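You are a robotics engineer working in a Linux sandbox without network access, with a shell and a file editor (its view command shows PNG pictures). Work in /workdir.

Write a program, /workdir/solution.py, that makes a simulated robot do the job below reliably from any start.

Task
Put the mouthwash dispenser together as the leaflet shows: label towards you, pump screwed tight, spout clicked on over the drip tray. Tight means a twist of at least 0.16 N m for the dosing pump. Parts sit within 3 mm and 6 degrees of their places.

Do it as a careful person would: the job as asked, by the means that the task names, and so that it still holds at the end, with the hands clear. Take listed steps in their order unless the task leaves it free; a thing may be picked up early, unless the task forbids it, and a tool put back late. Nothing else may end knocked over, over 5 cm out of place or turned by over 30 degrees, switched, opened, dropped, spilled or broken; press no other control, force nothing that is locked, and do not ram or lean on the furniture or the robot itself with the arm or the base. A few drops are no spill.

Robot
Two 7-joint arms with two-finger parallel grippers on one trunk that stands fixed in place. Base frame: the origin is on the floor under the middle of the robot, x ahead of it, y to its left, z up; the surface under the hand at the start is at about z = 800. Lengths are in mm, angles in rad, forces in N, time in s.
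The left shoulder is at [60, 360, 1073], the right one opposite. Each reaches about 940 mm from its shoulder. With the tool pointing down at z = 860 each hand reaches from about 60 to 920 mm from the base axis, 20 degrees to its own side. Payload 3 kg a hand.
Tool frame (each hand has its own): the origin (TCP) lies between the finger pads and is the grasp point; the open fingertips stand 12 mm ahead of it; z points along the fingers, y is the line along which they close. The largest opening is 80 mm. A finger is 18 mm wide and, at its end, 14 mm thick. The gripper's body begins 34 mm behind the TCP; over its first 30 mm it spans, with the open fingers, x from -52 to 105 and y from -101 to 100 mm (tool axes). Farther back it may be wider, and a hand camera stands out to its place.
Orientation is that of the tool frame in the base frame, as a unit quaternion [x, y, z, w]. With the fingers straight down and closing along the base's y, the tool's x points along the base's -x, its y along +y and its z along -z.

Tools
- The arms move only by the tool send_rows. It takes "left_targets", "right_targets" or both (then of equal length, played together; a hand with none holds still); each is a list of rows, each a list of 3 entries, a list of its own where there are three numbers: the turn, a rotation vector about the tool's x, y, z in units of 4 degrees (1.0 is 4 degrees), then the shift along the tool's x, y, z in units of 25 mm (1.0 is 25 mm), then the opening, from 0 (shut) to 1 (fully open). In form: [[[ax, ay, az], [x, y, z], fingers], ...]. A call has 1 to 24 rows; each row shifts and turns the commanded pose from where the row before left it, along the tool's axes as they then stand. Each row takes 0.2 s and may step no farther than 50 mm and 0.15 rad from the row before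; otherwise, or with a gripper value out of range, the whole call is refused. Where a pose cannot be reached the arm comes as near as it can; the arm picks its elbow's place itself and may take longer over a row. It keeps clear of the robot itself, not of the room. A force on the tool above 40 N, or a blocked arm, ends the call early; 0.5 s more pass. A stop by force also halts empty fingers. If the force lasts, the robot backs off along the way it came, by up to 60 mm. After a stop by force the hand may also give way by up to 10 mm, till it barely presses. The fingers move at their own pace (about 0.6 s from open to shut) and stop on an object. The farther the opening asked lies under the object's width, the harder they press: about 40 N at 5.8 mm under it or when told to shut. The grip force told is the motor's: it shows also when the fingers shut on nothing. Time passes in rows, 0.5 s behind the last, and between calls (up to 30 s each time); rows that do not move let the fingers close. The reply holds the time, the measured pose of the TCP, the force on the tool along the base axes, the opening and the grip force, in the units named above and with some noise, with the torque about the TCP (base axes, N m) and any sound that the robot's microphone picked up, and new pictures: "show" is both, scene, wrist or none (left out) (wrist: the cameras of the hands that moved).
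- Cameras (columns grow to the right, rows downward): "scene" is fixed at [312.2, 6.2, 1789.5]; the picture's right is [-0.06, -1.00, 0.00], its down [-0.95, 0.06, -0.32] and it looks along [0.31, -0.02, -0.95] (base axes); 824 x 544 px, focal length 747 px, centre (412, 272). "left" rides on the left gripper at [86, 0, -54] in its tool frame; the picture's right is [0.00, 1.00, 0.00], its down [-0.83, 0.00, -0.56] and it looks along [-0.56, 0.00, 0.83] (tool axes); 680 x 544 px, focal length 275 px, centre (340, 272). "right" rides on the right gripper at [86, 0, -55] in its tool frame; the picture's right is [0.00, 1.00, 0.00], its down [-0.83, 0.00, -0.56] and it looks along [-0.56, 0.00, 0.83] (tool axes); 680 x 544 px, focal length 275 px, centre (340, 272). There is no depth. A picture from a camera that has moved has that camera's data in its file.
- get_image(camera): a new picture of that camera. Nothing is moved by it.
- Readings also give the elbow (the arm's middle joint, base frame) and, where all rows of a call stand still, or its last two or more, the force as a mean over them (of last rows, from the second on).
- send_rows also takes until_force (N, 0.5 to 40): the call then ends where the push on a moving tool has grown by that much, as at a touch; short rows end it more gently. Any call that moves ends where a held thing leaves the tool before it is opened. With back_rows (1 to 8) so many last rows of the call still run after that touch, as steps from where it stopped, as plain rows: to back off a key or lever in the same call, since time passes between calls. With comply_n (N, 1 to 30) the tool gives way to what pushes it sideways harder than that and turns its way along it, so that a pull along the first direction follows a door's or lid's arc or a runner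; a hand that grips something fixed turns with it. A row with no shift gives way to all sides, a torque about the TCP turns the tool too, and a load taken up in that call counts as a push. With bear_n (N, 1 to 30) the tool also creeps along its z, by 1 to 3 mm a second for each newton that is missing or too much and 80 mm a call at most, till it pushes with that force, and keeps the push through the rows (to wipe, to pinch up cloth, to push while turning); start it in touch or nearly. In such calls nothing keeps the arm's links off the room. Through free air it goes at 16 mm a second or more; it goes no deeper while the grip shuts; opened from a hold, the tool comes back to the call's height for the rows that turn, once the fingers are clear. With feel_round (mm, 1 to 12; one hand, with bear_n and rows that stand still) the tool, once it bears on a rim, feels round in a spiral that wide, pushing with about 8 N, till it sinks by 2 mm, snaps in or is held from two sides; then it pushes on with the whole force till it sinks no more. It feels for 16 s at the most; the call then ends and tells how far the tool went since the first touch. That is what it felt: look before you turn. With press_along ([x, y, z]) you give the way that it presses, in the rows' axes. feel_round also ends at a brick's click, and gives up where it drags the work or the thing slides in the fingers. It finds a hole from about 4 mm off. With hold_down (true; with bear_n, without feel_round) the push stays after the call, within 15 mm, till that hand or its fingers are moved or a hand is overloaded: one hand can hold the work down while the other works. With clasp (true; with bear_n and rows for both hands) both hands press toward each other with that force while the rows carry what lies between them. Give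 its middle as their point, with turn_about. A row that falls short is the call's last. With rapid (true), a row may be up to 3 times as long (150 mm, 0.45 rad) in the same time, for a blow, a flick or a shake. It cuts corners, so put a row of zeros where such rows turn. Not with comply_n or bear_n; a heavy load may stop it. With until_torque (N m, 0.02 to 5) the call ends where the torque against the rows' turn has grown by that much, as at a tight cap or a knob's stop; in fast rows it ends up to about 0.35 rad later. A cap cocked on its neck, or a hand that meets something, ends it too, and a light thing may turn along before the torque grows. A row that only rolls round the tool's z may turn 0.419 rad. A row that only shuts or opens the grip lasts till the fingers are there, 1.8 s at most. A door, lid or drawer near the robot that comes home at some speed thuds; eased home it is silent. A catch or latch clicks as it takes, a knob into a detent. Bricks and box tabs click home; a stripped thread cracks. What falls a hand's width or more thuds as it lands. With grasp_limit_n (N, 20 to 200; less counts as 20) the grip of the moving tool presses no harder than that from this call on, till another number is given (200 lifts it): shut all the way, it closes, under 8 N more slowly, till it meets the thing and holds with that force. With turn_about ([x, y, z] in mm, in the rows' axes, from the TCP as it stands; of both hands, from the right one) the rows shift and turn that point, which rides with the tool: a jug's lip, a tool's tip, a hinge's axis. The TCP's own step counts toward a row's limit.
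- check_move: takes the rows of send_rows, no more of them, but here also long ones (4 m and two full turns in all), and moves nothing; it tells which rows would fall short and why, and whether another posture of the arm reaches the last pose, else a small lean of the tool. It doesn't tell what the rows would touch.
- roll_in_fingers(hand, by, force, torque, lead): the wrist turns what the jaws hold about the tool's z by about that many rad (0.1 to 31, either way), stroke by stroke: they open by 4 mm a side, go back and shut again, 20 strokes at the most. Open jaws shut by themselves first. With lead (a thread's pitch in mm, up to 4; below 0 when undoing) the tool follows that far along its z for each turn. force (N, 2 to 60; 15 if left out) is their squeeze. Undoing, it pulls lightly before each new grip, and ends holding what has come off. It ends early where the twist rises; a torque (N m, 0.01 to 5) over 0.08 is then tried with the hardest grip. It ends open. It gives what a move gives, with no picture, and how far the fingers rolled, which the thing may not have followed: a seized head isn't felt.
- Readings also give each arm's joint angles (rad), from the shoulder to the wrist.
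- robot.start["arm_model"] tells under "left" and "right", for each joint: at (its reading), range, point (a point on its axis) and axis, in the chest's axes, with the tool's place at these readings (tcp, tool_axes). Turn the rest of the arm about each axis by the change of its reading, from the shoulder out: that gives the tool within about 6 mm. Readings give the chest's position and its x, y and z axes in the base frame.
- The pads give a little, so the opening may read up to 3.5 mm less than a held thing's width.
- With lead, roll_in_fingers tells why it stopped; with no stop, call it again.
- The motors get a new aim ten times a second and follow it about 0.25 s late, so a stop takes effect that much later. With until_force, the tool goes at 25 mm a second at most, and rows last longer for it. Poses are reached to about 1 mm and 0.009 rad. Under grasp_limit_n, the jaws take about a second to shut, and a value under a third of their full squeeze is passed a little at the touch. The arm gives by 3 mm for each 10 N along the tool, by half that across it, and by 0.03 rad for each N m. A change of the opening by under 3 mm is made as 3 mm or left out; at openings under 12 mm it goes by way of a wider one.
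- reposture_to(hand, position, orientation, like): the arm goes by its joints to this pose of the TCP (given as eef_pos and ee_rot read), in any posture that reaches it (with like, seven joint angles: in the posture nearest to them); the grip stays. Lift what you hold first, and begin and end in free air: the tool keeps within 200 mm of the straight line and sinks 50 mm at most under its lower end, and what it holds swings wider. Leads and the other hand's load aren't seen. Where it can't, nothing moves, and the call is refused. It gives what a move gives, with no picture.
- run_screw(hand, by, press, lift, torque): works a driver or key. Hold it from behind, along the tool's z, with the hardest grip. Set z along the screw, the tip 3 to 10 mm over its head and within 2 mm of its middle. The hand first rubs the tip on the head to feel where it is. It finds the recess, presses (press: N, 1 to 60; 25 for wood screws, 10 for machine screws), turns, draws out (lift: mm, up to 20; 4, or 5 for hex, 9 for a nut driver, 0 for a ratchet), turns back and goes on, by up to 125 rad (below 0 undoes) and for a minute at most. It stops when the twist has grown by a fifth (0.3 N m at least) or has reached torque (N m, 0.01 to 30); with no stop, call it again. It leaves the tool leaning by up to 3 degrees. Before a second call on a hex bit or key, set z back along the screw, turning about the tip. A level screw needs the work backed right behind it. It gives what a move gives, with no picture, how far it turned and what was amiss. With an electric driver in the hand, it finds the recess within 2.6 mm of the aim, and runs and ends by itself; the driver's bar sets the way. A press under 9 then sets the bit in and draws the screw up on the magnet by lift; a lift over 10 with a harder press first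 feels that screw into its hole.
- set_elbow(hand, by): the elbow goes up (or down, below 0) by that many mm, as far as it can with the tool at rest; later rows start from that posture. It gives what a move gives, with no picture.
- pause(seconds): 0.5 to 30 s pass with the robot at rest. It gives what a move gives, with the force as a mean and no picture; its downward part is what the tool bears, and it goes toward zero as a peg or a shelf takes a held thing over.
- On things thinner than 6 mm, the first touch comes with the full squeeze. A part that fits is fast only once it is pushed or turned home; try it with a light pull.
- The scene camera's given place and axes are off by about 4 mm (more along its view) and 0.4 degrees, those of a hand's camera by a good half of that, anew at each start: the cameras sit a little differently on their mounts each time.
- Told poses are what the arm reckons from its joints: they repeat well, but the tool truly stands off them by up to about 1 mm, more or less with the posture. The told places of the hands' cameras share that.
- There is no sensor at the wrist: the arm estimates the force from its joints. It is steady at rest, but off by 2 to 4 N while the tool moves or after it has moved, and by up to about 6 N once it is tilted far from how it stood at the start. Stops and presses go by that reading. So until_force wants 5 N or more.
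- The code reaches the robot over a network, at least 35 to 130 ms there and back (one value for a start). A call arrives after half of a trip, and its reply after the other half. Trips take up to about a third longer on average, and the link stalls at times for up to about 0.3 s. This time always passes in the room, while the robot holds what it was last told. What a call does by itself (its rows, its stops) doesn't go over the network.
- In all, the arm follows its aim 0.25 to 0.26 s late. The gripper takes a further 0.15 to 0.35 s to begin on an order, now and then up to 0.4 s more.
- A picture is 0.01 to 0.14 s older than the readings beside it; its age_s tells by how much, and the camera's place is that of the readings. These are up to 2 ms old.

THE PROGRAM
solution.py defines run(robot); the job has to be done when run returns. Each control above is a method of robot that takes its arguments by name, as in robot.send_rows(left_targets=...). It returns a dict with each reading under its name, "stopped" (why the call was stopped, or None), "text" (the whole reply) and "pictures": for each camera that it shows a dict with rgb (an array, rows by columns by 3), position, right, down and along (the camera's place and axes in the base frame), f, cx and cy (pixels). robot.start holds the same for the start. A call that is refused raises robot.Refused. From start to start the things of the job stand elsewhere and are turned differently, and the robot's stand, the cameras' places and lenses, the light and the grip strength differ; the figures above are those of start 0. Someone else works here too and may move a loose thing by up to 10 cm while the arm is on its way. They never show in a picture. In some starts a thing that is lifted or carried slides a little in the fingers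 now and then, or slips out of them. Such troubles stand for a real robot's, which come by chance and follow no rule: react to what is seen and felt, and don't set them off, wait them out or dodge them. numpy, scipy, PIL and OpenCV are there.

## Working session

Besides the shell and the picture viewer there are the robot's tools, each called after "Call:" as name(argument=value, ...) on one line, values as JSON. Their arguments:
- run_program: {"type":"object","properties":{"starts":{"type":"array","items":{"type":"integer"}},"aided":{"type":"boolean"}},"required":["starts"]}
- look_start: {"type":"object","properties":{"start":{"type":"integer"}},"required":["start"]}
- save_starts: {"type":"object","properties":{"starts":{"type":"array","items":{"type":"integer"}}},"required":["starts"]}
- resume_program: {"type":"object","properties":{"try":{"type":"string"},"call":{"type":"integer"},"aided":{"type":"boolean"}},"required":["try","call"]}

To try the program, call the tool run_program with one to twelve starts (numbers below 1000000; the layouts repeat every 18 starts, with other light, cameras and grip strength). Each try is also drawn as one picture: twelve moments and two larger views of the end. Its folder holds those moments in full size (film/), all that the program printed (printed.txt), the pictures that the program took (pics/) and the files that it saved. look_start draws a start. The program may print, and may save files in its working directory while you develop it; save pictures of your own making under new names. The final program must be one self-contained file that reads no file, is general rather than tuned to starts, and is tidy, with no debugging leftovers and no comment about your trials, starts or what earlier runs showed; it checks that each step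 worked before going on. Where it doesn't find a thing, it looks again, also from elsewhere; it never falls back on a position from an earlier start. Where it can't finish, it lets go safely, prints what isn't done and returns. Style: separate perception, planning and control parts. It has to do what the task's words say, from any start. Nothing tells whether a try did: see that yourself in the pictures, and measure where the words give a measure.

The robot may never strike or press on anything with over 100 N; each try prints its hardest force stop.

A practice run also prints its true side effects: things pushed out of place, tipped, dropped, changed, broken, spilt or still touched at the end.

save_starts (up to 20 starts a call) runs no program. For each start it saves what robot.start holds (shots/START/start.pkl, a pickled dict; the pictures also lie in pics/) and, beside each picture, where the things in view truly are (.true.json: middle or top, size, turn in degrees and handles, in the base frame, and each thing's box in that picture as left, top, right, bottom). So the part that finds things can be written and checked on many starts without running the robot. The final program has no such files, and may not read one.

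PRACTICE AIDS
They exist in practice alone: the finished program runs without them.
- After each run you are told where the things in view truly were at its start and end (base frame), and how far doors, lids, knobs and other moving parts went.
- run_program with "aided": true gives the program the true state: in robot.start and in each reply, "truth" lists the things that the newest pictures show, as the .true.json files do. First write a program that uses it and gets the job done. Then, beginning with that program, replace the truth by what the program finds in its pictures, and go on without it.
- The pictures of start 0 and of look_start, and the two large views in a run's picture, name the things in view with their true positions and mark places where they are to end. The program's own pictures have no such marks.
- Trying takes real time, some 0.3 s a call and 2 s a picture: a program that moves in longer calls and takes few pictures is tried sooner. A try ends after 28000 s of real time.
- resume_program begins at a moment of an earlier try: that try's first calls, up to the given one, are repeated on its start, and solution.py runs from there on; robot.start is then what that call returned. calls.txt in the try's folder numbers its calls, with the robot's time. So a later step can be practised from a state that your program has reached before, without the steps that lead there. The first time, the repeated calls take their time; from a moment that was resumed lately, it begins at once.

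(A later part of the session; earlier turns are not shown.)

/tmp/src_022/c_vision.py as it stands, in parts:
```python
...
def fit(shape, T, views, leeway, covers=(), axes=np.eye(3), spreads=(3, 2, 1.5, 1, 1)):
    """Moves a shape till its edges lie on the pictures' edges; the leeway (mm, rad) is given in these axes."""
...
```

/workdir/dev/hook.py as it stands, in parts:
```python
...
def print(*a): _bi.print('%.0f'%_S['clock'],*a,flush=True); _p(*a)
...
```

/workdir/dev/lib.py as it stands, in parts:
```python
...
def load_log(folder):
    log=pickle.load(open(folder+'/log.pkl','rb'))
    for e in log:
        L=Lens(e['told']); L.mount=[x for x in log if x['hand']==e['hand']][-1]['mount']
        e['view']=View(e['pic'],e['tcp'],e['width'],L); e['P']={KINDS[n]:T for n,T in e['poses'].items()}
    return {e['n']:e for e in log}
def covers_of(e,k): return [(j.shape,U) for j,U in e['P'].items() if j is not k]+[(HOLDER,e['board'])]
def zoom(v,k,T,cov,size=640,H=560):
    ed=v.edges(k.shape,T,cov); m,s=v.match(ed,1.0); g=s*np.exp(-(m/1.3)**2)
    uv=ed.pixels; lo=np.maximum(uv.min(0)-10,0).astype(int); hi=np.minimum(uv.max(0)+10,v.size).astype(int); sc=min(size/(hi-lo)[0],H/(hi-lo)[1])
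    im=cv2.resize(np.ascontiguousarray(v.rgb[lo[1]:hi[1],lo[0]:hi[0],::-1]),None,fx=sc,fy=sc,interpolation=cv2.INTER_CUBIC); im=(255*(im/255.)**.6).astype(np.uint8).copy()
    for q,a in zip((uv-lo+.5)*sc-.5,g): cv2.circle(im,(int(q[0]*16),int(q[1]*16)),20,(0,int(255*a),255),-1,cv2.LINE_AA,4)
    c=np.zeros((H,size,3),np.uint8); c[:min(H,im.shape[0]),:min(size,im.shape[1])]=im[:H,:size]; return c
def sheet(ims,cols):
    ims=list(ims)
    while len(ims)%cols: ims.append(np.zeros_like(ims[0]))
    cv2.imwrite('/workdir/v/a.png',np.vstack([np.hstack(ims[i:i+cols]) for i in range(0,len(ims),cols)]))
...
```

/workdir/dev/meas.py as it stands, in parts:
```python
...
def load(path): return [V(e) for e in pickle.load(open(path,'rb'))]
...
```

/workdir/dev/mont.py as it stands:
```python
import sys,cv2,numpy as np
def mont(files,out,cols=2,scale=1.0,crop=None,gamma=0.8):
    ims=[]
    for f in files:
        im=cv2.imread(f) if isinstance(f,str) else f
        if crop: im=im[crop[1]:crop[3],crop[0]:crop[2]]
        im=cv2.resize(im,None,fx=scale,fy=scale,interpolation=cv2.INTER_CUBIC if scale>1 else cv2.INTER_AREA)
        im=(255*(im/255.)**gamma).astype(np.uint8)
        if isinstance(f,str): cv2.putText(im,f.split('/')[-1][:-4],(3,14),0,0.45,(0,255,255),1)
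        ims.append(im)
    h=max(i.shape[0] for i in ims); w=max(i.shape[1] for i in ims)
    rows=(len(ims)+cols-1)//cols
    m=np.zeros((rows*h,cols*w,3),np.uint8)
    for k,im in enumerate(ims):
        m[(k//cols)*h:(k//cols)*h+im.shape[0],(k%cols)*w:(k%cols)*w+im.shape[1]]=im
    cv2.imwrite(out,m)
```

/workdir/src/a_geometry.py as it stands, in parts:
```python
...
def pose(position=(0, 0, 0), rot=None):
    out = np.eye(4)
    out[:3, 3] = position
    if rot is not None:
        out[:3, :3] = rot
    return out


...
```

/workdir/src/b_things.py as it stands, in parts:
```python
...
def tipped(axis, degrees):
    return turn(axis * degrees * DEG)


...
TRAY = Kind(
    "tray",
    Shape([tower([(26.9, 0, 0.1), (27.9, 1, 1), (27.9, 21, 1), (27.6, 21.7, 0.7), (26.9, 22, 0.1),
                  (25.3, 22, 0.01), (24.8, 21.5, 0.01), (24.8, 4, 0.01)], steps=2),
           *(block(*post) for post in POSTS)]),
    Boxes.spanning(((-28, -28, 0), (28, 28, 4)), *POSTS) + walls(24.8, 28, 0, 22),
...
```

```bash
cd /workdir && cat src/g_task.py
```

```text
# ======================================================================================
# The job
# ======================================================================================

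SCREW_TORQUE = 0.3        # N m; well over what counts as tight, and well under what turns the stand
CLICK_FORCE = 34.0        # N at the most
EMPTY = 0.8               # mm; jaws that read less hold nothing
SPOUT_WITHIN = 2.5 * DEG  # a spout that points farther off is turned again
MOST_STEPS, MOST_SECONDS, MOST_REPEATS = 150, 4500, 5

# Heights over its seat at which a part halts to be lined up; the first is clear of the seat's rim.
HALTS = {TRAY: (17,), GRATE: (16,), BOTTLE: (39,), PUMP: (110, 46), SPOUT: (20,)}

# Looks at the work area by the left hand, mirrored for the right: target on the board, distance, yaw, lean.
SURVEY = [((0, 170), 270, 0, 10), ((0, 110), 270, 80, 20), ((-40, 20), 230, -20, -25), ((0, 150), 260, -85, 0)]


@dataclass
class Load:
    kind: Kind
    hand: Hand
    in_jaws: np.ndarray   # the thing's pose in the tool frame

    @property
    def pose(self):
        return self.hand.tool @ self.in_jaws

    @property
    def hold(self):
        grip = Grip(inverse(self.in_jaws), self.hand.width)
        return Hold(self.hand.arm, grip, grip.tool, grip.opening, 0)

    def tool_for(self, T):
        return T @ inverse(self.in_jaws)


class Job:
    def __init__(self, robot):
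        self.hands = [Hand(robot, name) for name in ("left", "right")]
        self.arms = [hand.arm for hand in self.hands]
        self.scene = Scene()
        self.load = None
        self.surveyed = self.tight = self.clicked = self.inspected = False
        self.failed = []      # tool poses that didn't work out

    @property
    def clock(self):
        return max(hand.reply["clock"] for hand in self.hands)

    def hand_of(self, arm):
        return self.hands[self.arms.index(arm)]

    def holds_load(self, hand):
        return self.load is not None and self.load.hand is hand

    # ---- moving and looking ----

    def obstacles(self):
        """The known things, and while the tall bottle is missing, all the room where it may stand."""
        obstacles = self.scene.obstacles()
        if BOTTLE in self.scene.missing:
            obstacles += Boxes.spanning(((*-WORK_AREA, 0), (*WORK_AREA, 125))).at(self.scene.board)
        return obstacles

    def boxes(self, hand):
        return hand.boxes + self.load.kind.boxes.at(self.load.in_jaws) if self.holds_load(hand) else hand.boxes

    def travel(self, hand, goal, onward=()):
        """Takes a hand to a pose on a clear way, if it can get there and on to the further poses."""
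        other = self.hands[hand is self.hands[0]]
        if goal is not hand.arm.home and not self.holds_load(other):
            self.park(other)
        obstacles = self.obstacles() + self.boxes(other).at(other.tool)
        self.failed.append([*onward, goal][0])
        for legs in routes(hand.arm, hand.tool, hand.reading("joint angles")[6], goal, self.boxes(hand), obstacles)[:3]:
            path = hand.path(legs) or [goal]
            if hand.reaches([*path, *onward]):
                hand.follow(path)
                self.failed.pop()
                return True
        return False

    def park(self, hand):
        if apart(hand.tool, hand.arm.home)[0] > 20 and not self.travel(hand, hand.arm.home):
            raise Setback(f"the {hand.name} hand has no clear way back")

    def look(self, hand):
        view, load = hand.look(), self.load
        if load:
            self.check_grip()
            in_jaws = self.scene.in_jaws(load.kind, load.in_jaws, view)
            if in_jaws is None:
                self.put_aside()
                raise Setback(f"the {load.kind.name} couldn't be made out in the jaws")
            load.in_jaws = in_jaws
            view.covers.append((load.kind.shape, view.tool @ in_jaws))
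        self.scene.observe(view)
        return view

    def look_at(self, hands, target, distance, yaw, lean):
        """A view of the target from about this side, or None if no hand can get there."""
        for farther in (0, 50):
            options = [(cost + apart(hand.tool, T)[0] / 200, hand, T) for hand in hands for cost, T in
                       vantages(hand.arm, hand.lens.mount[:3, 3], target, distance + farther, yaw, lean, self.obstacles())]
            for _, hand, T in sorted(options, key=lambda option: option[0]):
                hand.jaws(FULL_OPENING)
                if self.travel(hand, T):
                    return self.look(hand)
        return None

    def look_round(self):
        views = []
        for hand in sorted(self.hands, key=lambda hand: -apart(hand.tool, hand.arm.home)[0]):
            for (x, y), distance, yaw, lean in SURVEY:
                target = carry(self.scene.board, (x, hand.arm.side * y, 20))
                views.append(self.look_at([hand], target, distance, hand.arm.side * yaw * DEG, lean * DEG))
        return [view for view in views if view]

    def look_closely(self, target):
        """Views of a spot from three sides."""
        views = [self.look_at(self.hands, target, 200, yaw * DEG, lean * DEG)
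                 for yaw, lean in ((80, 5), (0, -15), (-80, 5))]
        return [view for view in views if view]

    def survey(self):
        """Finds the board and the stand, and calibrates the cameras on them."""
        scene = self.scene
        if BOARD not in scene.poses and not scene.find_board([hand.view() for hand in self.hands]):
            for hand in self.hands:
                hand.move(shifted(hand.arm.home, (120, -hand.arm.side * 150, 60)), ROW_SHIFT)
            if not scene.find_board([hand.look() for hand in self.hands]):
                raise Setback("the work board is not in sight")
        views = self.look_round()
        self.locate(STAND)
        scene.calibrate(views)
        self.surveyed = True

    def locate(self, kind):
        """Makes sure that a thing's pose is known, looking again from other sides as need be."""
        scene, looked_at = self.scene, []
        for _ in range(4):
            if kind not in scene.missing or len(scene.missing[kind]) > 2 and scene.find(kind):
                return
            place = carry(scene.poses[kind], kind.shape.middle) if kind in scene.poses else None
            if place is None or any(np.linalg.norm(place - other) < 40 for other in looked_at):
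                self.look_round()
            else:
                self.look_closely(place)
                looked_at.append(place)
        if not scene.find(kind):
            raise Setback(f"the {kind.name} is not in sight")

    def find_label(self):
        """Looks at the bottle's sides, the least seen first, till it is clear where the label is."""
        scene, start = self.scene, self.scene.poses[BOTTLE]
        for k in np.argsort(scene.faces[:, 1]):
            T = start @ upright((0, 0, 0), k * np.pi / 2)
            if scene.knows(BOTTLE) and not scene.knows_label() and T[2, 0] < 0.6:
                self.look_at(self.hands, carry(T, LABEL.mean(0)), 200, np.arctan2(T[1, 0], T[0, 0]), -25 * DEG)

    # ---- taking and carrying ----

    def misgiving(self, tool):
        """An extra cost for tool poses like those that didn't work out."""
        return sum(6 for other in self.failed if apart(tool, other)[0] < 12 and apart(tool, other)[1] < 9 * DEG)

    def plan(self, kind, holds):
        scene = self.scene
        options = transfers(kind, holds, scene.seats(kind), lambda rests: scene.spare_places(kind, rests),
                            self.arms, scene.obstacles(kind))
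        return sorted(options, key=lambda option: option.cost + self.misgiving(
            option.taker.tool if option.taker else option.goal @ option.hold.grip.tool))

    def holds_on(self, kind):
        T = self.scene.poses[kind]
        holds = holds_on(kind, T, self.arms, self.scene.obstacles(kind))
        for hold in holds:
            hold.cost += self.misgiving(T @ hold.tool)
        return sorted(holds, key=lambda hold: hold.cost)

    def take(self, kind):
        self.grasp(kind, list(dict.fromkeys(option.hold for option in self.plan(kind, self.holds_on(kind)))))
        self.lift()

    def grasp(self, kind, holds):
        """Shuts the jaws on a thing with the first of these holds that a hand can get to."""
        scene, planned_for = self.scene, self.scene.poses[kind]
        for hold in holds[:6]:
            hand, tool = self.hand_of(hold.arm), planned_for @ hold.tool
            hand.opening = hold.opening
            if self.travel(hand, drawn_back(tool, 70), [tool]):
                break
        else:
            scene.lose(kind)
            raise Setback(f"no hand can get at the {kind.name}")
        for back in (30, 0):
            self.look(hand)
            distance, angle = apart(scene.poses[kind] @ hold.tool, tool)
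            if kind in scene.missing or distance > 8 or angle > 12 * DEG:
                raise Setback(f"the {kind.name} is not where it was")
            if back:
                hand.move(drawn_back(scene.poses[kind] @ hold.tool, back))
        if not self.close_on(hand, scene.poses[kind] @ hold.tool, hold):
            self.failed.append(tool)
            scene.lose(kind)
            raise Setback(f"the jaws missed the {kind.name}")
        self.load = Load(kind, hand, inverse(hold.grip.tool))
        del scene.poses[kind]

    def close_on(self, hand, tool, hold):
        """Brings the open jaws to a pose and shuts them; if that fails, backs off again. Tells whether they hold."""
        hand.settle(drawn_back(tool, 30))
        if not hand.feel(tool, 5.0, TOUCH + 2) or apart(hand.tool, tool)[0] < 3:
            hand.jaws(0)
            if max(hold.grip.width - 4, EMPTY) < hand.width < hold.grip.width + 3:
                return True
        self.let_go(hand, hold.opening)
        return False

    def lift(self):
        """Raises the load clear of where it lay, straight up or back along the fingers, whichever has more room."""
        load, start = self.load, self.load.hand.tool
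        boxes, obstacles = self.boxes(load.hand), self.obstacles()
        height = HALTS[load.kind][0] if self.scene.off_seat(load.kind, load.pose)[0] < 8 else 18
        ends = [shifted(start, Z * height), drawn_back(start, height / max(-start[2, 2], 0.5))]
        load.hand.move(max(ends, key=lambda end: boxes.at(sweep(start, end, shift=3)).gap(obstacles).sum()), 8.0)

    def check_grip(self):
        """Notices if the load has slipped, and whether the jaws have caught it again."""
        load, hand = self.load, self.load.hand
        if not hand.emptied and hand.width >= EMPTY:
            return
        hand.jaws(0)
        hand.send([hand.tool] * 3)
        if hand.width >= EMPTY:
            raise Setback(f"the {load.kind.name} slid in the jaws")
        self.give_up_load()
        hand.move(drawn_back(hand.tool, 40))
        raise Setback(f"the {load.kind.name} slipped out of the jaws")

    def give_up_load(self):
        """Counts the load as missing, somewhere under where it was held."""
        load, self.load = self.load, None
        self.scene.put(load.kind, self.scene.dropped(load.kind, load.pose))
        self.scene.lose(load.kind)

    def let_go(self, hand, opening):
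        hand.jaws(opening)
        hand.move(drawn_back(hand.tool, 60))

    def put_aside(self):
        """Lays the load down, on a free spot if there is a way to one, and lets go of it."""
        load, hand, scene = self.load, self.load.hand, self.scene
        self.check_grip()
        hand.send(hand.path([(shifted(hand.tool, Z * 40), None)], 10.0))
        rots = [load.pose[:3, :3], turn_between(hand.tool[:3, 2], -Z) @ load.pose[:3, :3]]
        places = [T for rot in rots for T in scene.spare_places(load.kind, [rot], [0])]
        for T, cost in zip(places, cost_table(hand.arm, places, [load.hold.grip], scene.obstacles())[:, 0]):
            if np.isfinite(cost) and self.travel(hand, shifted(load.tool_for(T), Z * 80)):
                break
        hand.feel(shifted(hand.tool, Z * (scene.floor(hand.tool[:3, 3]) + 10 - hand.tool[2, 3])), 5.0)
        self.give_up_load()
        self.let_go(hand, hand.width + JAW_ROOM)

    def deliver(self):
        """Takes the load to its seat, or first to a spare place or the other hand if it needs another grip."""
        load, hand = self.load, self.load.hand
        self.check_grip()
        self.look(hand)
        for option in self.plan(load.kind, [load.hold])[:6]:
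            if option.taker:
                if self.present(option.taker):
                    return self.hand_over(option.taker)
                continue
            tool = load.tool_for(option.goal)
            height = HALTS[load.kind][0] if option.seating else 14
            if self.travel(hand, shifted(tool, Z * height), [tool, drawn_back(tool, 60)]):
                return (self.seat if option.seating else self.set_down)(option.goal)
        self.put_aside()
        raise Setback(f"the {load.kind.name} couldn't be brought to its seat with that grip")

    def present(self, taker):
        """Holds the load out where the other hand can take it; tells whether there was a way."""
        load = self.load
        poses = meetings(load.hold, taker, carry(self.scene.board, MEETING_SPOTS), self.obstacles())
        return any(self.travel(load.hand, load.tool_for(T), [drawn_back(load.tool_for(T), 60)]) for T in poses[:4])

    def hand_over(self, taker):
        load, hand = self.load, self.hand_of(taker.arm)
        self.look(load.hand)
        tool, hand.opening = load.pose @ taker.tool, taker.opening
        if not (self.travel(hand, drawn_back(tool, 70), [tool]) and self.close_on(hand, tool, taker)):
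            self.failed.append(taker.tool)
            raise Setback(f"the {hand.name} hand couldn't take the {load.kind.name} over")
        self.load = Load(load.kind, hand, inverse(taker.tool))
        self.let_go(load.hand, load.hand.width + JAW_ROOM)

    def release(self):
        """Opens the jaws, backs off, and looks how the thing lies."""
        load, scene = self.load, self.scene
        self.check_grip()
        scene.put(load.kind, load.pose)
        self.load = None
        self.let_go(load.hand, load.hand.width + JAW_ROOM)
        self.look(load.hand)

    def set_down(self, goal):
        load = self.load
        self.look(load.hand)
        load.hand.move(shifted(load.tool_for(goal), Z * 12))
        load.hand.feel(shifted(load.tool_for(goal), -Z * 3))
        self.failed.append(load.tool_for(goal))
        self.release()

    # ---- putting together ----

    def line_up(self, goal, height):
        """Holds the load this high over where `goal()` says, looking till it is there."""
        hand = self.load.hand
        for _ in range(4):
            self.look(hand)
            tool = shifted(self.load.tool_for(goal()), Z * height)
            distance, angle = apart(hand.tool, tool)
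            if distance > 25 or angle > 20 * DEG:
                raise Setback(f"the {self.load.kind.name} is no longer lined up")
            hand.settle(tool)
            if distance < 1.2 and angle < 1.5 * DEG:
                break

    def seat(self, planned):
        load, hand, scene, kind = self.load, self.load.hand, self.scene, self.load.kind

        def goal():
            if not scene.can_seat(kind):
                self.put_aside()
                raise Setback("the dispenser is not where it was")
            seat = min(scene.seats(kind), key=lambda seat: apart(seat, planned)[1])
            return seat if kind.symmetry else pose(seat[:3, 3], turn_between(load.pose[:3, 2], Z) @ load.pose[:3, :3])

        for height in HALTS[kind]:
            if height < HALTS[kind][0] and hand.feel(shifted(load.tool_for(goal()), Z * height), 5.0):
                break
            self.line_up(goal, height)
        else:
            hand.feel(shifted(load.tool_for(goal()), -Z * 2.5), 3.0)
        self.check_grip()
        if scene.off_seat(kind, load.pose)[1] > SEATED_WITHIN[kind]:
            hand.feel_round(4)
            hand.feel(shifted(hand.tool, -Z * (scene.off_seat(kind, load.pose)[1] + 2.5)), 3.0)
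            self.check_grip()
        if scene.off_seat(kind, load.pose)[1] > SEATED_WITHIN[kind]:
            hand.move(shifted(hand.tool, Z * (goal()[2, 3] + HALTS[kind][0] - load.pose[2, 3])), 8.0)
            raise Setback(f"the {kind.name} didn't go in")
        if kind is SPOUT:
            self.clicked = hand.press(CLICK_FORCE)
        self.release()
        if not self.review(kind):
            raise Setback(f"the {kind.name} doesn't sit right")

    def review(self, kind):
        """Counts a part as seated if it is seen to be; tells whether it is."""
        scene = self.scene
        if kind not in (*scene.seated, *scene.missing) and scene.can_seat(kind):
            if kind is PUMP and self.tight:
                scene.accept(PUMP, THREAD_LENGTH)
            elif scene.sits(kind, scene.poses[kind]) and self.is_finished(kind):
                scene.accept(kind, max(-scene.off_seat(kind, scene.poses[kind])[1], 0) * (kind is PUMP))
        return kind in scene.seated

    def is_finished(self, kind):
        """Whether a part in its seat needs nothing more: the label is known, the spout is clicked on and straight."""
        if kind is SPOUT:
            askew = wrap(yaw_of(self.scene.poses[SPOUT]) - yaw_of(self.scene.seats(SPOUT)[0]))
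            return self.clicked and abs(askew) < SPOUT_WITHIN
        return kind is not BOTTLE or self.scene.knows_label()

    def tighten(self):
        """Screws the pump down from above till the twist has risen, and checks that it has sunk."""
        scene = self.scene
        grips = [Grip(pointing_down((0, 0, 99), a * DEG), 37.5) for a in range(0, 360, 15)]
        planned_for = upright(scene.poses[PUMP][:3, 3])
        options = [(cost + abs(arm.solve((planned_for @ grip.tool)[None])[0][0, 6] - arm.limits[6].mean())
                    + self.misgiving(planned_for @ grip.tool), arm, grip) for arm in self.arms
                   for grip, cost in zip(grips, cost_table(arm, [planned_for], grips, scene.obstacles(PUMP))[0])
                   if np.isfinite(cost)]
        for _, arm, grip in sorted(options, key=lambda option: option[0])[:6]:
            hand, tool = self.hand_of(arm), planned_for @ grip.tool
            hand.opening = grip.opening
            if self.travel(hand, drawn_back(tool, 50), [tool]):
                break
        else:
            raise Setback("no hand can get at the pump's collar")
        self.look(hand)
        tool = upright(carry(scene.poses[PUMP], (0, 0, 96.5)) - Z * 96.5) @ grip.tool
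        if PUMP in scene.missing or apart(tool, hand.tool)[0] > 58:
            raise Setback("the dispenser is not where it was")
        hand.settle(drawn_back(tool, 32))
        if hand.feel(tool, 5.0, TOUCH + 2):
            hand.move(drawn_back(tool, 50))
            scene.lose(PUMP)
            raise Setback("the fingers touched the pump on their way to its collar")
        risen = hand.screw(2.6, SCREW_TORQUE) or hand.screw(1, SCREW_TORQUE)
        scene.put(PUMP, shifted(scene.poses[PUMP], Z * (hand.tool[2, 3] - tool[2, 3])))
        del scene.seated[PUMP]
        self.let_go(hand, grip.opening)
        self.look(hand)
        self.locate(PUMP)
        self.tight = risen and scene.off_seat(PUMP, scene.poses[PUMP])[1] < -0.55 * THREAD_LENGTH
        if not self.tight:
            raise Setback("the pump is not screwed down yet")

    def click(self):
        """Takes the spout where it sits on the pump, turns it over the tray and presses it home."""
        self.grasp(SPOUT, [hold for hold in self.holds_on(SPOUT) if hold.grip.seats(SPOUT)])
        load = self.load
        load.hand.move(load.tool_for(pose(load.pose[:3, 3], self.scene.seats(SPOUT)[0][:3, :3])))
        self.clicked = self.clicked or load.hand.press(CLICK_FORCE)
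        self.release()
        if not self.review(SPOUT):
            raise Setback("the spout doesn't sit right")

    def inspect(self):
        """Looks at the finished dispenser from three sides."""
        self.scene.confirm(self.look_closely(carry(self.scene.poses[STAND], (0, 0, 80))))
        self.inspected = len(self.scene.seated) == len(PARTS)

    # ---- the whole ----

    def step(self):
        scene = self.scene
        if self.load:
            return self.deliver()
        if not self.surveyed:
            return self.survey()
        for kind in (STAND, BOTTLE, TRAY, GRATE, PUMP, SPOUT):
            self.locate(kind)
            self.review(kind)
        if scene.missing:
            return None
        kind = next((kind for kind in PARTS if kind not in scene.seated), None)
        if kind in (SPOUT, None) and not self.tight:
            return self.tighten()
        if kind is None:
            return self.inspect()
        if kind is BOTTLE and not scene.knows_label():
            self.find_label()
            if scene.missing or self.review(BOTTLE):
                return None
        if kind is SPOUT and (self.clicked or scene.sits(SPOUT, scene.poses[SPOUT])):
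            return self.click()
        return self.take(kind)

    def attempt(self, action, *arguments):
        """Does something; tells the setback that it met, or None."""
        try:
            action(*arguments)
        except Setback as setback:
            print(f"Setback: {setback}.")
            return str(setback)
        return None

    def work(self):
        """Goes on till the job is done or seems hopeless; a load that meets a setback twice is taken anew."""
        setbacks, start = collections.Counter(), self.clock
        for _ in range(MOST_STEPS):
            setback = self.attempt(self.step)
            repeats = 0
            if setback:
                setbacks[setback, len(self.scene.seated)] += 1
                repeats = setbacks[setback, len(self.scene.seated)]
            if self.inspected or repeats >= MOST_REPEATS or self.clock - start > MOST_SECONDS:
                break
            if self.load and repeats in (2, 4):
                self.attempt(self.put_aside)
        for _ in range(3):
            if self.load:
                self.attempt(self.put_aside)
        if BOARD in self.scene.poses:
            for hand in sorted(self.hands, key=lambda hand: -hand.tool[2, 3]):
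                self.attempt(self.park, hand)

    def undone(self):
        steps = [f"the {kind.name} is not in its place" for kind in PARTS if kind not in self.scene.seated]
        return steps + ["the pump is not tight"] * (not self.tight) + ["the spout is not clicked on"] * (not self.clicked)


def run(robot):
    job = Job(robot)
    job.work()
    undone = job.undone()
    print("Not done: " + "; ".join(undone) + "." if undone else "The dispenser is put together.")
```

```bash
cd /workdir && cat dev/hook.py dev/build.sh dev/ed.py dev/t_flip.py dev/mkcases.py dev/t_cases.py; ls dev
```

```text
# ---- development hook ----
import pickle as _pk, time as _tm, functools as _ft, builtins as _bi
np.set_printoptions(precision=1,suppress=True,linewidth=200)
_TN={'tray':'drip tray','grate':'drip grate','bottle':'square mouthwash bottle','pump':'dosing pump','spout':'pump spout','stand':'dispenser stand'}
_S=dict(n=0,job=None,clock=0,log=[],drop=None,dropped=[],t0=_tm.time())
_DROP=__DROP__
def _p(*a):
    with open('trace.txt','a') as f: _bi.print('%5.0f'%_S['clock'],*a,file=f)
def print(*a): _bi.print('%.0f'%_S['clock'],*a,flush=True); _p(*a)
def _wrap(cls,name,after=None,before=None):
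    f=getattr(cls,name)
    def g(self,*a,**k):
        if before: before(self,*a,**k)
        r=f(self,*a,**k)
        if after: after(self,r,*a,**k)
        return r
    setattr(cls,name,g)
_send0=Hand.send
def _send(h,poses,**k):
    job=_S['job']
    if job and job.holds_load(h) and job.load.kind.name in _DROP and job.load.kind not in _S['dropped'] and not k and len(poses)>1:
        if _S['drop'] is None: _S['drop']=int(_S['rng'].integers(4,32))
        if _S['drop']<len(poses):
            n=_S['drop']; rows=h.rows(poses[:n+3]); rows=rows+[[[0,0,0],[0,0,0],0]]*(n+3-len(rows))
            for r in rows[n:]: r[2]=min(1,(h.width+14)/80)
            rows+=[[[0,0,0],[0,0,0],rows[-1][2]]]*2
            cut=max(0,len(rows)-24)
            for part in (rows[:cut],rows[cut:]):
                if part: h.reply=h.robot.send_rows(**{h.name+'_targets':part})
            _S['dropped'].append(job.load.kind); _S['drop']=None; h.emptied=True
            print('INJECTED drop of',job.load.kind.name,'at',h.tool[:3,3]); return 'injected'
        _S['drop']-=len(poses)
    return _send0(h,poses,**k)
Hand.send=_send
def _sent(h,r,*a,**k):
    _S['clock']=h.reply['clock']
    if r or 'heard' in h.reply: _p('   stop:',(r or '').split(': ')[-1][:45],h.reply.get('heard',''),h.tool[:3,3],'F',h.reading('ft_force'),'w',h.width)
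_wrap(Hand,'send',_sent)
_wrap(Hand,'screw',lambda h,r,*a:_p('   screw',r,h.reply['stopped'],h.reply.get('fingers rolled'),h.tool[:3,3],h.reply.get('heard','')))
_wrap(Hand,'jaws',lambda h,r,o:o<80 and _p('   jaws %.0f -> %.1f'%(o,h.width)))
_call0=Hand.call
def _call(h,c,**k):
    r=_call0(h,c,**k)
    if c=='check_move' and 'fall short' in r['text']: _p('   not reachable',h.name,r['text'][:230].replace('\n',' '))
    return r
Hand.call=_call
def _tool(T): return '%s head %.0f lean %.0f'%(T[:3,3],heading(T)/DEG,np.arccos(min(1,-T[2,2]))/DEG)
_observe0=Scene.observe
def _log(job,hand):
    sc=job.scene; v=hand.view(); _S['n']+=1; poses={k:T for k,T in sc.poses.items() if k is not BOARD}
    if job.load: poses[job.load.kind]=v.tool@job.load.in_jaws
    truth={t['name']:t for t in hand.reply.get('truth') or []}; out=[]
    im=np.ascontiguousarray((255*(v.rgb[...,::-1]/255.)**.7).astype(np.uint8))
    for k,T in poses.items():
        cov=[(j.shape,U) for j,U in poses.items() if j is not k and j not in sc.missing]+[(HOLDER,sc.board)]
        for q in v.edges(k.shape,T,cov).pixels: cv2.circle(im,(int(q[0]*16),int(q[1]*16)),8,(255,0,255) if k in sc.missing else (0,0,255),-1,cv2.LINE_AA,4)
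        if np.linalg.norm(carry(T,k.shape.middle)-v.camera[:3,3])<220:
            a=agreement(k,T,[v],cov); t=truth.get(_TN[k.name])
            if a is not None: out.append('%s%s %.2f%s'%(k.name,'?'*(k in sc.missing),a,' %s'%(carry(T,k.shape.middle)-t['centre']) if t and k not in sc.seated else ''))
    cv2.putText(im,str(_S['n']),(5,20),0,.7,(0,255,255),2); cv2.imwrite('dbg%03d.jpg'%_S['n'],im)
    _S['log'].append(dict(n=_S['n'],hand=hand.name,tcp=hand.reading('eef_pos'),width=hand.width,told=hand.lens.told,mount=hand.lens.mount,pic=hand.reply['pictures'][hand.name],poses={k.name:T for k,T in poses.items()},board=sc.board,truth=truth,load=job.load and job.load.kind.name,missing=[k.name for k in sc.missing],seated={k.name:T for k,T in sc.seated.items()}))
    if out or STAND in sc.poses: _p('  look',_S['n'],hand.name[0],_tool(hand.tool),'|',', '.join(out))
_look0=Job.look
def _look(job,hand):
    try: return _look0(job,hand)
    finally:
        if hand.name in (hand.reply.get('pictures') or {}): _log(job,hand)
Job.look=_look
_aside0=Job.put_aside
def _aside(job):
    if job.load.hand.name in (job.load.hand.reply.get('pictures') or {}): _log(job,job.load.hand)
    _p('PUT ASIDE'); _aside0(job)
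Job.put_aside=_aside
_wrap(Job,'take',None,lambda j,k:_p('TAKE',k.name))
_wrap(Job,'seat',None,lambda j,g:_p('SEAT',j.load.kind.name))
_wrap(Job,'set_down',None,lambda j,g:_p('SET DOWN',j.load.kind.name,g[:3,3]))
_wrap(Job,'hand_over',None,lambda j,t:print('HAND OVER',j.load.kind.name,_tool(j.load.hand.tool),_tool(j.load.pose@t.tool)))
for _n in ('tighten','click','inspect'): _wrap(Job,_n,None,lambda j,_n=_n:_p(_n.upper()))
_wrap(Scene,'find',lambda s,r,k:_p('  find',k.name,r,'%s tilt %.0f'%(carry(s.poses[k],k.shape.middle),tilt_of(s.poses[k])/DEG) if k in s.poses else '','%.0fs'%(_tm.process_time()-_S['t']),' '.join(_S['sg'])),lambda s,k:_S.update(t=_tm.process_time(),sg=[]))
_wrap(Scene,'sighting',lambda s,r,*a:_S['sg'].append('%.2f'%r.agreement))
_wrap(Scene,'off_seat',lambda s,r,k,T:r[0]<8 and _S.get('os')!=(k,'%.1f'%r[1]) and (_S.update(os=(k,'%.1f'%r[1])),_p('   off seat %s %.1f %.1f %.1f'%(k.name,r[0],r[1],r[2]/DEG))))
_wrap(Job,'__init__',lambda j,r,robot:_S.update(job=j,rng=np.random.default_rng(int(np.asarray(robot.start['pictures']['left']['rgb']).sum()))))
_run0=run
def run(robot):
    try: _run0(robot)
    finally: _pk.dump(_S['log'],open('log.pkl','wb')); print('real %.0f s'%(_tm.time()-_S['t0']))
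_plan0=Job.plan
def _plan(job,kind,holds):
    r=_plan0(job,kind,holds)
    _p('   plan',kind.name,len(holds),'holds;',', '.join('%s%s %.1f(%.1f w%.0f)'%(o.hold.arm.hand[0],'S' if o.seating else 'H' if o.taker else 'p',o.cost,o.hold.cost,o.hold.grip.width) for o in r[:4]))
    return r
Job.plan=_plan
_wrap(Hand,'feel_round',lambda h,r,w:_p('   feel_round',h.tool[:3,3]))
#!/bin/bash
cd /workdir; if [ "$1" = final ]; then cat src/*.py > solution.py; else cat src/*.py dev/hook.py | sed "s/__DROP__/'$1'/" > solution.py; fi; time python -c "import solution" && python -m pyflakes solution.py 2>/dev/null | head
def sub(f,a,b,n=1):
    f='/workdir/src/'+f if not f.startswith('/') else f
    s=open(f).read(); assert s.count(a)>=1,(f,a); open(f,'w').write(s.replace(a,b,n))
def between(f,a,b,new):
    f='/workdir/src/'+f if not f.startswith('/') else f
    s=open(f).read(); i=s.index(a); j=s.index(b,i); open(f,'w').write(s[:i]+new+s[j:])
from lib import *
from multiprocessing import Pool
FL={TRAY:pose((0,0,22),tipped(X,180)),GRATE:pose((0,0,2.8),tipped(X,180))}
def ev(k,T,v,cov):
    T=fit(k.shape,T,[v],(1.5,1.5,1.5,.05,.05,.05),cov,spreads=(2,1.5,1)); e=v.edges(k.shape,T,cov); L=e.lengths.sum(); return v.edge_agreement(e)*L,L
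def one(f):
    out=[]
    if not os.path.exists(f+'/log.pkl'): return out
    log=load_log(f)
    for n,e in log.items():
        for k in FL:
            t=e['truth'].get(TN[k.name]); 
            if k not in e['P'] or not t or k.name in e.get('missing',[]): continue
            if k is TRAY and 'grate' in e.get('seated',{}): continue
            T=e['P'][k]; v=e['view']
            if np.linalg.norm(carry(T,k.shape.middle)-v.camera[:3,3])>NEAR or np.linalg.norm(carry(T,k.shape.middle)-t['centre'])>4: continue
            if abs(tilt_of(T)/DEG-t.get('tilt',0))>60: T=T@FL[k]
            cov=covers_of(e,k)
            a,La=ev(k,T,v,cov); b,Lb=ev(k,T@FL[k],v,cov)
            if max(La,Lb)<150: continue
            out.append((k.name,f[-11:],n,e['load']==k.name,t.get('tilt',0),a,La,b,Lb))
    return out
if __name__=='__main__':
    with Pool(2) as p: R=sum(p.map(one,sorted(glob.glob('/workdir/runs/02[0123]_start*')),1),[])
    pickle.dump(R,open('/tmp/flip.pkl','wb')); print(len(R))
from lib import *
cases=[]
for f in sorted(glob.glob('/workdir/runs/02[0-9]_start*')+glob.glob('/workdir/runs/03[0-9]_start*')):
    if not os.path.exists(f+'/log.pkl'): continue
    log=pickle.load(open(f+'/log.pkl','rb'))
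    if not log or 'missing' not in log[0]: continue
    mount={e['hand']:e['mount'] for e in log}
    for k in PARTS:
        i=0; seen=False; last=None
        while i<len(log):
            e=log[i]
            if k.name not in e['missing']: seen=True; i+=1; continue
            j=i
            while j<len(log) and k.name in log[j]['missing']: j+=1
            if seen and j-i>=3:
                es=log[i:min(j,i+(4 if j-i==4 else 3))]; t=[x['truth'][TN[k.name]] for x in es if TN[k.name] in x['truth']]
                if t and 'stand' not in es[-1]['missing'] and (last is None or np.linalg.norm(np.subtract(t[-1]['centre'],last))>3):
                    last=t[-1]['centre']
                    cases.append(dict(run=f.split('/')[-1],kind=k.name,truth=t[-1],n=[x['n'] for x in es],views=[dict(pic=x['pic'],tcp=x['tcp'],width=x['width'],told=x['told'],mount=mount[x['hand']]) for x in es],**{q:es[-1][q] for q in('poses','board','missing','seated')}))
            i=j
pickle.dump(cases,open('/workdir/dev/cases.pkl','wb')); print(len(cases))
from lib import *
from multiprocessing import Pool
CASES=pickle.load(open('/workdir/dev/cases.pkl','rb'))
def scene_of(c):
    sc=Scene(); sc.poses={KINDS[n]:T for n,T in c['poses'].items()}; sc.poses[BOARD]=c['board']; views=[]
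    for v in c['views']:
        L=Lens(v['told']); L.mount=v['mount']; views.append(View(v['pic'],v['tcp'],v['width'],L))
    sc.missing={KINDS[n]:list(views) for n in c['missing']}; sc.seated={KINDS[n]:T for n,T in c['seated'].items()}
    return sc,KINDS[c['kind']],views
def one(i):
    c=CASES[i]; sc,k,views=scene_of(c); t0=time.process_time(); got=[]
    s0=sc.sighting
    def sg(*a,**kw): r=s0(*a,**kw); got.append(r); return r
    sc.sighting=sg
    h=np.linalg.norm((carry(sc.poses[k],k.shape.middle)-c['truth']['centre'])[:2])
    ok=sc.find(k); d=np.linalg.norm(carry(sc.poses[k],k.shape.middle)-c['truth']['centre'])
    er=[np.linalg.norm(carry(g.pose,k.shape.middle)-c['truth']['centre']) for g in got]
    good=max([g.agreement for g,e in zip(got,er) if e<4],default=0); bad=max([g.agreement for g,e in zip(got,er) if e>=4],default=0)
    full=k.shape.lengths[k.shape.showing(k.shape.middle+k.rests[0].T@(60,40,200))].sum(); ex=' '.join('%s%.2f:%.2f'%('+' if e<4 else '-',g.agreement,g.weight/(g.agreement-DOUBTFUL)/full) for g,e in zip(got,er) if g.agreement>0.5)
    return '%2d %s %-6s %s z%.0f tilt %3.0f/%3.0f off %3.0f | %s %s err %.1f good %.2f bad %.2f n%d %.0fs %s'%(i,c['run'][-7:],k.name,c['n'][0],c['truth']['centre'][2],c['truth'].get('tilt',-1),tilt_of(sc.poses[k])/DEG,h,'found' if ok else 'NONE ','OK' if d<4 else 'WRONG',d,good,bad,len(got),time.process_time()-t0,ex)
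if __name__=='__main__':
    idx=[int(a) for a in sys.argv[1:]] or range(len(CASES))
    with Pool(2) as p:
        for r in p.imap(one,idx): print(r,flush=True)
base0.py
build.sh
camoff.py
cases.pkl
col.pkl
colours.py
d.py
e1.py
e10.py
e11.py
e2.py
e3.py
e4.py
e5.py
e6.py
e7.py
e8.py
e9.py
ed.py
found.pkl
hook.py
layouts.pkl
layouts.py
lib.py
m_hand.py
m_parts.py
m_parts2.py
m_parts3.py
m_stand.py
meas.py
mkcases.py
mont.py
show.py
t_b.py
t_bm.py
t_cal.py
t_cases.py
t_col.py
t_f.py
t_find.py
t_flip.py
t_gut.py
t_map.py
t_mc.py
t_odd.py
t_pad.py
t_pad2.py
t_plan.py
t_s.py
t_show.py
t_stand.py
t_tray.py
t_twin.py
t_why.py
t_why2.py
t_yaw.py
x_cal5.pkl
x_cal5b.pkl
x_cal5c.pkl
x_stand.pkl
```

```bash
cd /workdir && cat dev/lib.py dev/d.py dev/t_show.py; export OMP_NUM_THREADS=1; dev/build.sh; cd dev && python mkcases.py && python - <<'E'
import pickle
R=pickle.load(open('/tmp/flip.pkl','rb'))
for r in R:
    if r[0]=='tray' and r[4]>60: print(r[1],r[2],r[3],r[4],'%.0f/%.0f %.0f/%.0f'%r[5:])
E
```

```text
import sys,glob,pickle,time,os
sys.path.insert(0,'/workdir/dev')
for _f in sorted(glob.glob('/workdir/src/[a-z]_*.py')): exec(compile(open(_f).read(),_f,'exec'))
from mont import mont
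np.set_printoptions(precision=1,suppress=True,linewidth=200)
LAY=pickle.load(open('/workdir/dev/layouts.pkl','rb'))
TN={'tray':'drip tray','grate':'drip grate','bottle':'square mouthwash bottle','pump':'dosing pump','spout':'pump spout','stand':'dispenser stand','board':'grey work board'}
def start_views(s):
    d=pickle.load(open(f'/workdir/shots/{s}/start.pkl','rb')); out=[]
    for h in ('left','right'):
        tool=pose(d[h+'_eef_pos'],Rotation.from_quat(d[h+'_ee_rot']).as_matrix())
        out.append(View(d['pictures'][h],tool[:3,3],80,Lens(inverse(tool)@camera_pose(d['pictures'][h]))))
    return out
def draw(v,pairs,size=500,pad=15,covers=(),text='',full=False):
    uv=np.vstack([v.edges(sh,T,covers).pixels for sh,T in pairs]); H,W=v.rgb.shape[:2]
    if len(uv)==0 or full: lo,hi=np.array([0,0]),np.array([W,H])
    else: lo=np.clip(uv.min(0)-pad,0,(W-20,H-20)).astype(int); hi=np.clip(uv.max(0)+pad,lo+10,(W,H)).astype(int)
    scale=size/max(hi-lo)
    im=cv2.resize(np.ascontiguousarray(v.rgb[lo[1]:hi[1],lo[0]:hi[0],::-1]),None,fx=scale,fy=scale,interpolation=cv2.INTER_CUBIC)
    im=(255*(im/255.)**.7).astype(np.uint8).copy()
    for q in (uv-lo+.5)*scale-.5:
        cv2.circle(im,(int(q[0]*16),int(q[1]*16)),12,(0,0,255),-1,cv2.LINE_AA,4)
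    cv2.putText(im,text,(3,14),0,.45,(0,255,255),1)
    return im
def load_survey(folder):
    log=pickle.load(open(folder+'/log.pkl','rb')); lenses={}; views=[]
    for e in log:
        lenses.setdefault(e['hand'],Lens(e['told']))
        views.append(View(e['pic'],e['tcp'],e['width'],lenses[e['hand']]))
    return views,lenses
SURVEYS=sorted(glob.glob('/workdir/runs/01[456]_start*'),key=lambda f:int(f.split('start')[1])%18)
def err(kind,T,s):
    t=LAY[s%18][TN[kind.name]]; d=carry(T,kind.shape.middle)-t['centre']
    if kind is PUMP: yaw=np.arctan2(-T[1,2],-T[0,2])
    elif kind is SPOUT: yaw=np.arctan2(T[1,0],T[0,0])
    else: yaw=yaw_of(T)-np.pi/2
    return d,wrap(yaw/DEG-t['yaw'],90 if kind.symmetry==4 else 360),tilt_of(T)/DEG-t['tilt']
KINDS={k.name:k for k in (STAND,*PARTS)}
def load_log(folder):
    log=pickle.load(open(folder+'/log.pkl','rb'))
    for e in log:
        L=Lens(e['told']); L.mount=[x for x in log if x['hand']==e['hand']][-1]['mount']
        e['view']=View(e['pic'],e['tcp'],e['width'],L); e['P']={KINDS[n]:T for n,T in e['poses'].items()}
    return {e['n']:e for e in log}
def covers_of(e,k): return [(j.shape,U) for j,U in e['P'].items() if j is not k]+[(HOLDER,e['board'])]
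def zoom(v,k,T,cov,size=640,H=560):
    ed=v.edges(k.shape,T,cov); m,s=v.match(ed,1.0); g=s*np.exp(-(m/1.3)**2)
    uv=ed.pixels; lo=np.maximum(uv.min(0)-10,0).astype(int); hi=np.minimum(uv.max(0)+10,v.size).astype(int); sc=min(size/(hi-lo)[0],H/(hi-lo)[1])
    im=cv2.resize(np.ascontiguousarray(v.rgb[lo[1]:hi[1],lo[0]:hi[0],::-1]),None,fx=sc,fy=sc,interpolation=cv2.INTER_CUBIC); im=(255*(im/255.)**.6).astype(np.uint8).copy()
    for q,a in zip((uv-lo+.5)*sc-.5,g): cv2.circle(im,(int(q[0]*16),int(q[1]*16)),20,(0,int(255*a),255),-1,cv2.LINE_AA,4)
    c=np.zeros((H,size,3),np.uint8); c[:min(H,im.shape[0]),:min(size,im.shape[1])]=im[:H,:size]; return c
def sheet(ims,cols):
    ims=list(ims)
    while len(ims)%cols: ims.append(np.zeros_like(ims[0]))
    cv2.imwrite('/workdir/v/a.png',np.vstack([np.hstack(ims[i:i+cols]) for i in range(0,len(ims),cols)]))
def truth_pose(e,k):
    t=e['truth'][TN[k.name]]; T=e['P'][k]; return shifted(T,np.array(t['centre'])-carry(T,k.shape.middle))
import sys,cv2,numpy as np,glob
run=sorted(glob.glob('/workdir/runs/*'+sys.argv[1]))[-1]; cols=int(sys.argv[2]); sc=float(sys.argv[3])
ims=[cv2.resize(cv2.imread(f'{run}/dbg{int(n):03d}.jpg')[:470],None,fx=sc,fy=sc,interpolation=cv2.INTER_AREA if sc<1 else cv2.INTER_CUBIC) for n in sys.argv[4:]]
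while len(ims)%cols: ims.append(np.zeros_like(ims[0]))
cv2.imwrite('/workdir/v/a.png',np.vstack([np.hstack(ims[i:i+cols]) for i in range(0,len(ims),cols)]))
from t_cases import *
ims=[]
for i in sys.argv[1:]:
    c=CASES[int(i)]; sc,k,views=scene_of(c); print(c['truth'])
    for v in views[-3:]:
        d=v.discounting(sc.covers(k)); p,z=v.project(np.array(c['truth']['centre'])); r=int(70*v.focal/z)
        im=(255*(v.rgb[...,::-1]/255.)**.7).astype(np.uint8); im[...,2]=np.where(d.heed<1,np.minimum(im[...,2].astype(int)+60,255),im[...,2])
        ims.append(cv2.resize(cv2.getRectSubPix(np.ascontiguousarray(im),(2*r,2*r),tuple(map(float,p))),(400,400),interpolation=cv2.INTER_CUBIC))
sheet(ims,3)
132
021_start69 21 False 90 432/665 602/1316
021_start69 22 False 90 520/862 678/1630
021_start69 23 True 90 735/1173 964/2495
023_start92 57 True 105 785/1143 868/1235
023_start92 58 True 105 1007/2594 659/1106
023_start92 59 True 105 1007/2594 659/1106
023_start92 63 False 180 529/789 764/1712
023_start92 64 False 180 648/982 773/1778
023_start92 65 True 180 679/1145 948/2141
023_start92 71 False 180 596/814 720/1713
023_start92 72 False 180 753/1011 842/1891
023_start92 73 True 180 727/1122 994/2132
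023_start92 79 False 180 541/783 787/1694
023_start92 80 False 180 727/993 838/1793
023_start92 81 True 180 753/1143 1046/2149
023_start92 82 True 180 674/960 1069/2150
023_start92 83 False 180 456/709 671/1648
023_start92 87 False 180 312/534 492/849
023_start92 88 False 180 335/568 447/815
023_start92 89 False 180 310/485 377/749
023_start92 90 False 180 329/567 457/884
023_start92 91 False 180 101/175 113/321
023_start92 93 False 180 314/386 364/577
023_start92 97 False 180 337/567 478/889
023_start92 98 False 180 331/574 505/1013
023_start92 99 False 180 338/571 480/892
023_start92 100 False 180 96/171 102/312
023_start92 102 False 180 337/415 386/626
023_start92 106 False 180 324/572 474/853
real	0m0.733s
user	0m0.644s
sys	0m0.075s
```

```bash
cd /workdir/dev && export OMP_NUM_THREADS=1 && python - <<'E'
from lib import *
log=load_log('/workdir/runs/023_start92'); ims=[]
FL=pose((0,0,22),tipped(X,180))
for n in (63,64,65,79):
    e=log[n]; T=e['P'][TRAY]; cov=covers_of(e,TRAY); v=e['view']
    for U in (T,T@FL):
        U=fit(TRAY.shape,U,[v],(1.5,1.5,1.5,.05,.05,.05),cov,spreads=(2,1.5,1)); ims.append(zoom(v,TRAY,U,cov,400,380))
log=load_log('/workdir/runs/023_start90')
ns=[n for n,e in log.items() if e['load']=='tray'][:1]; ns=[ns[0]-2,ns[0]-1]
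for n in ns:
    e=log[n]; T=e['P'][TRAY]; cov=covers_of(e,TRAY); v=e['view']
    for U in (T,T@FL):
        U=fit(TRAY.shape,U,[v],(1.5,1.5,1.5,.05,.05,.05),cov,spreads=(2,1.5,1)); ims.append(zoom(v,TRAY,U,cov,400,380))
sheet(ims,4)
E
```

```text
(no output)
```

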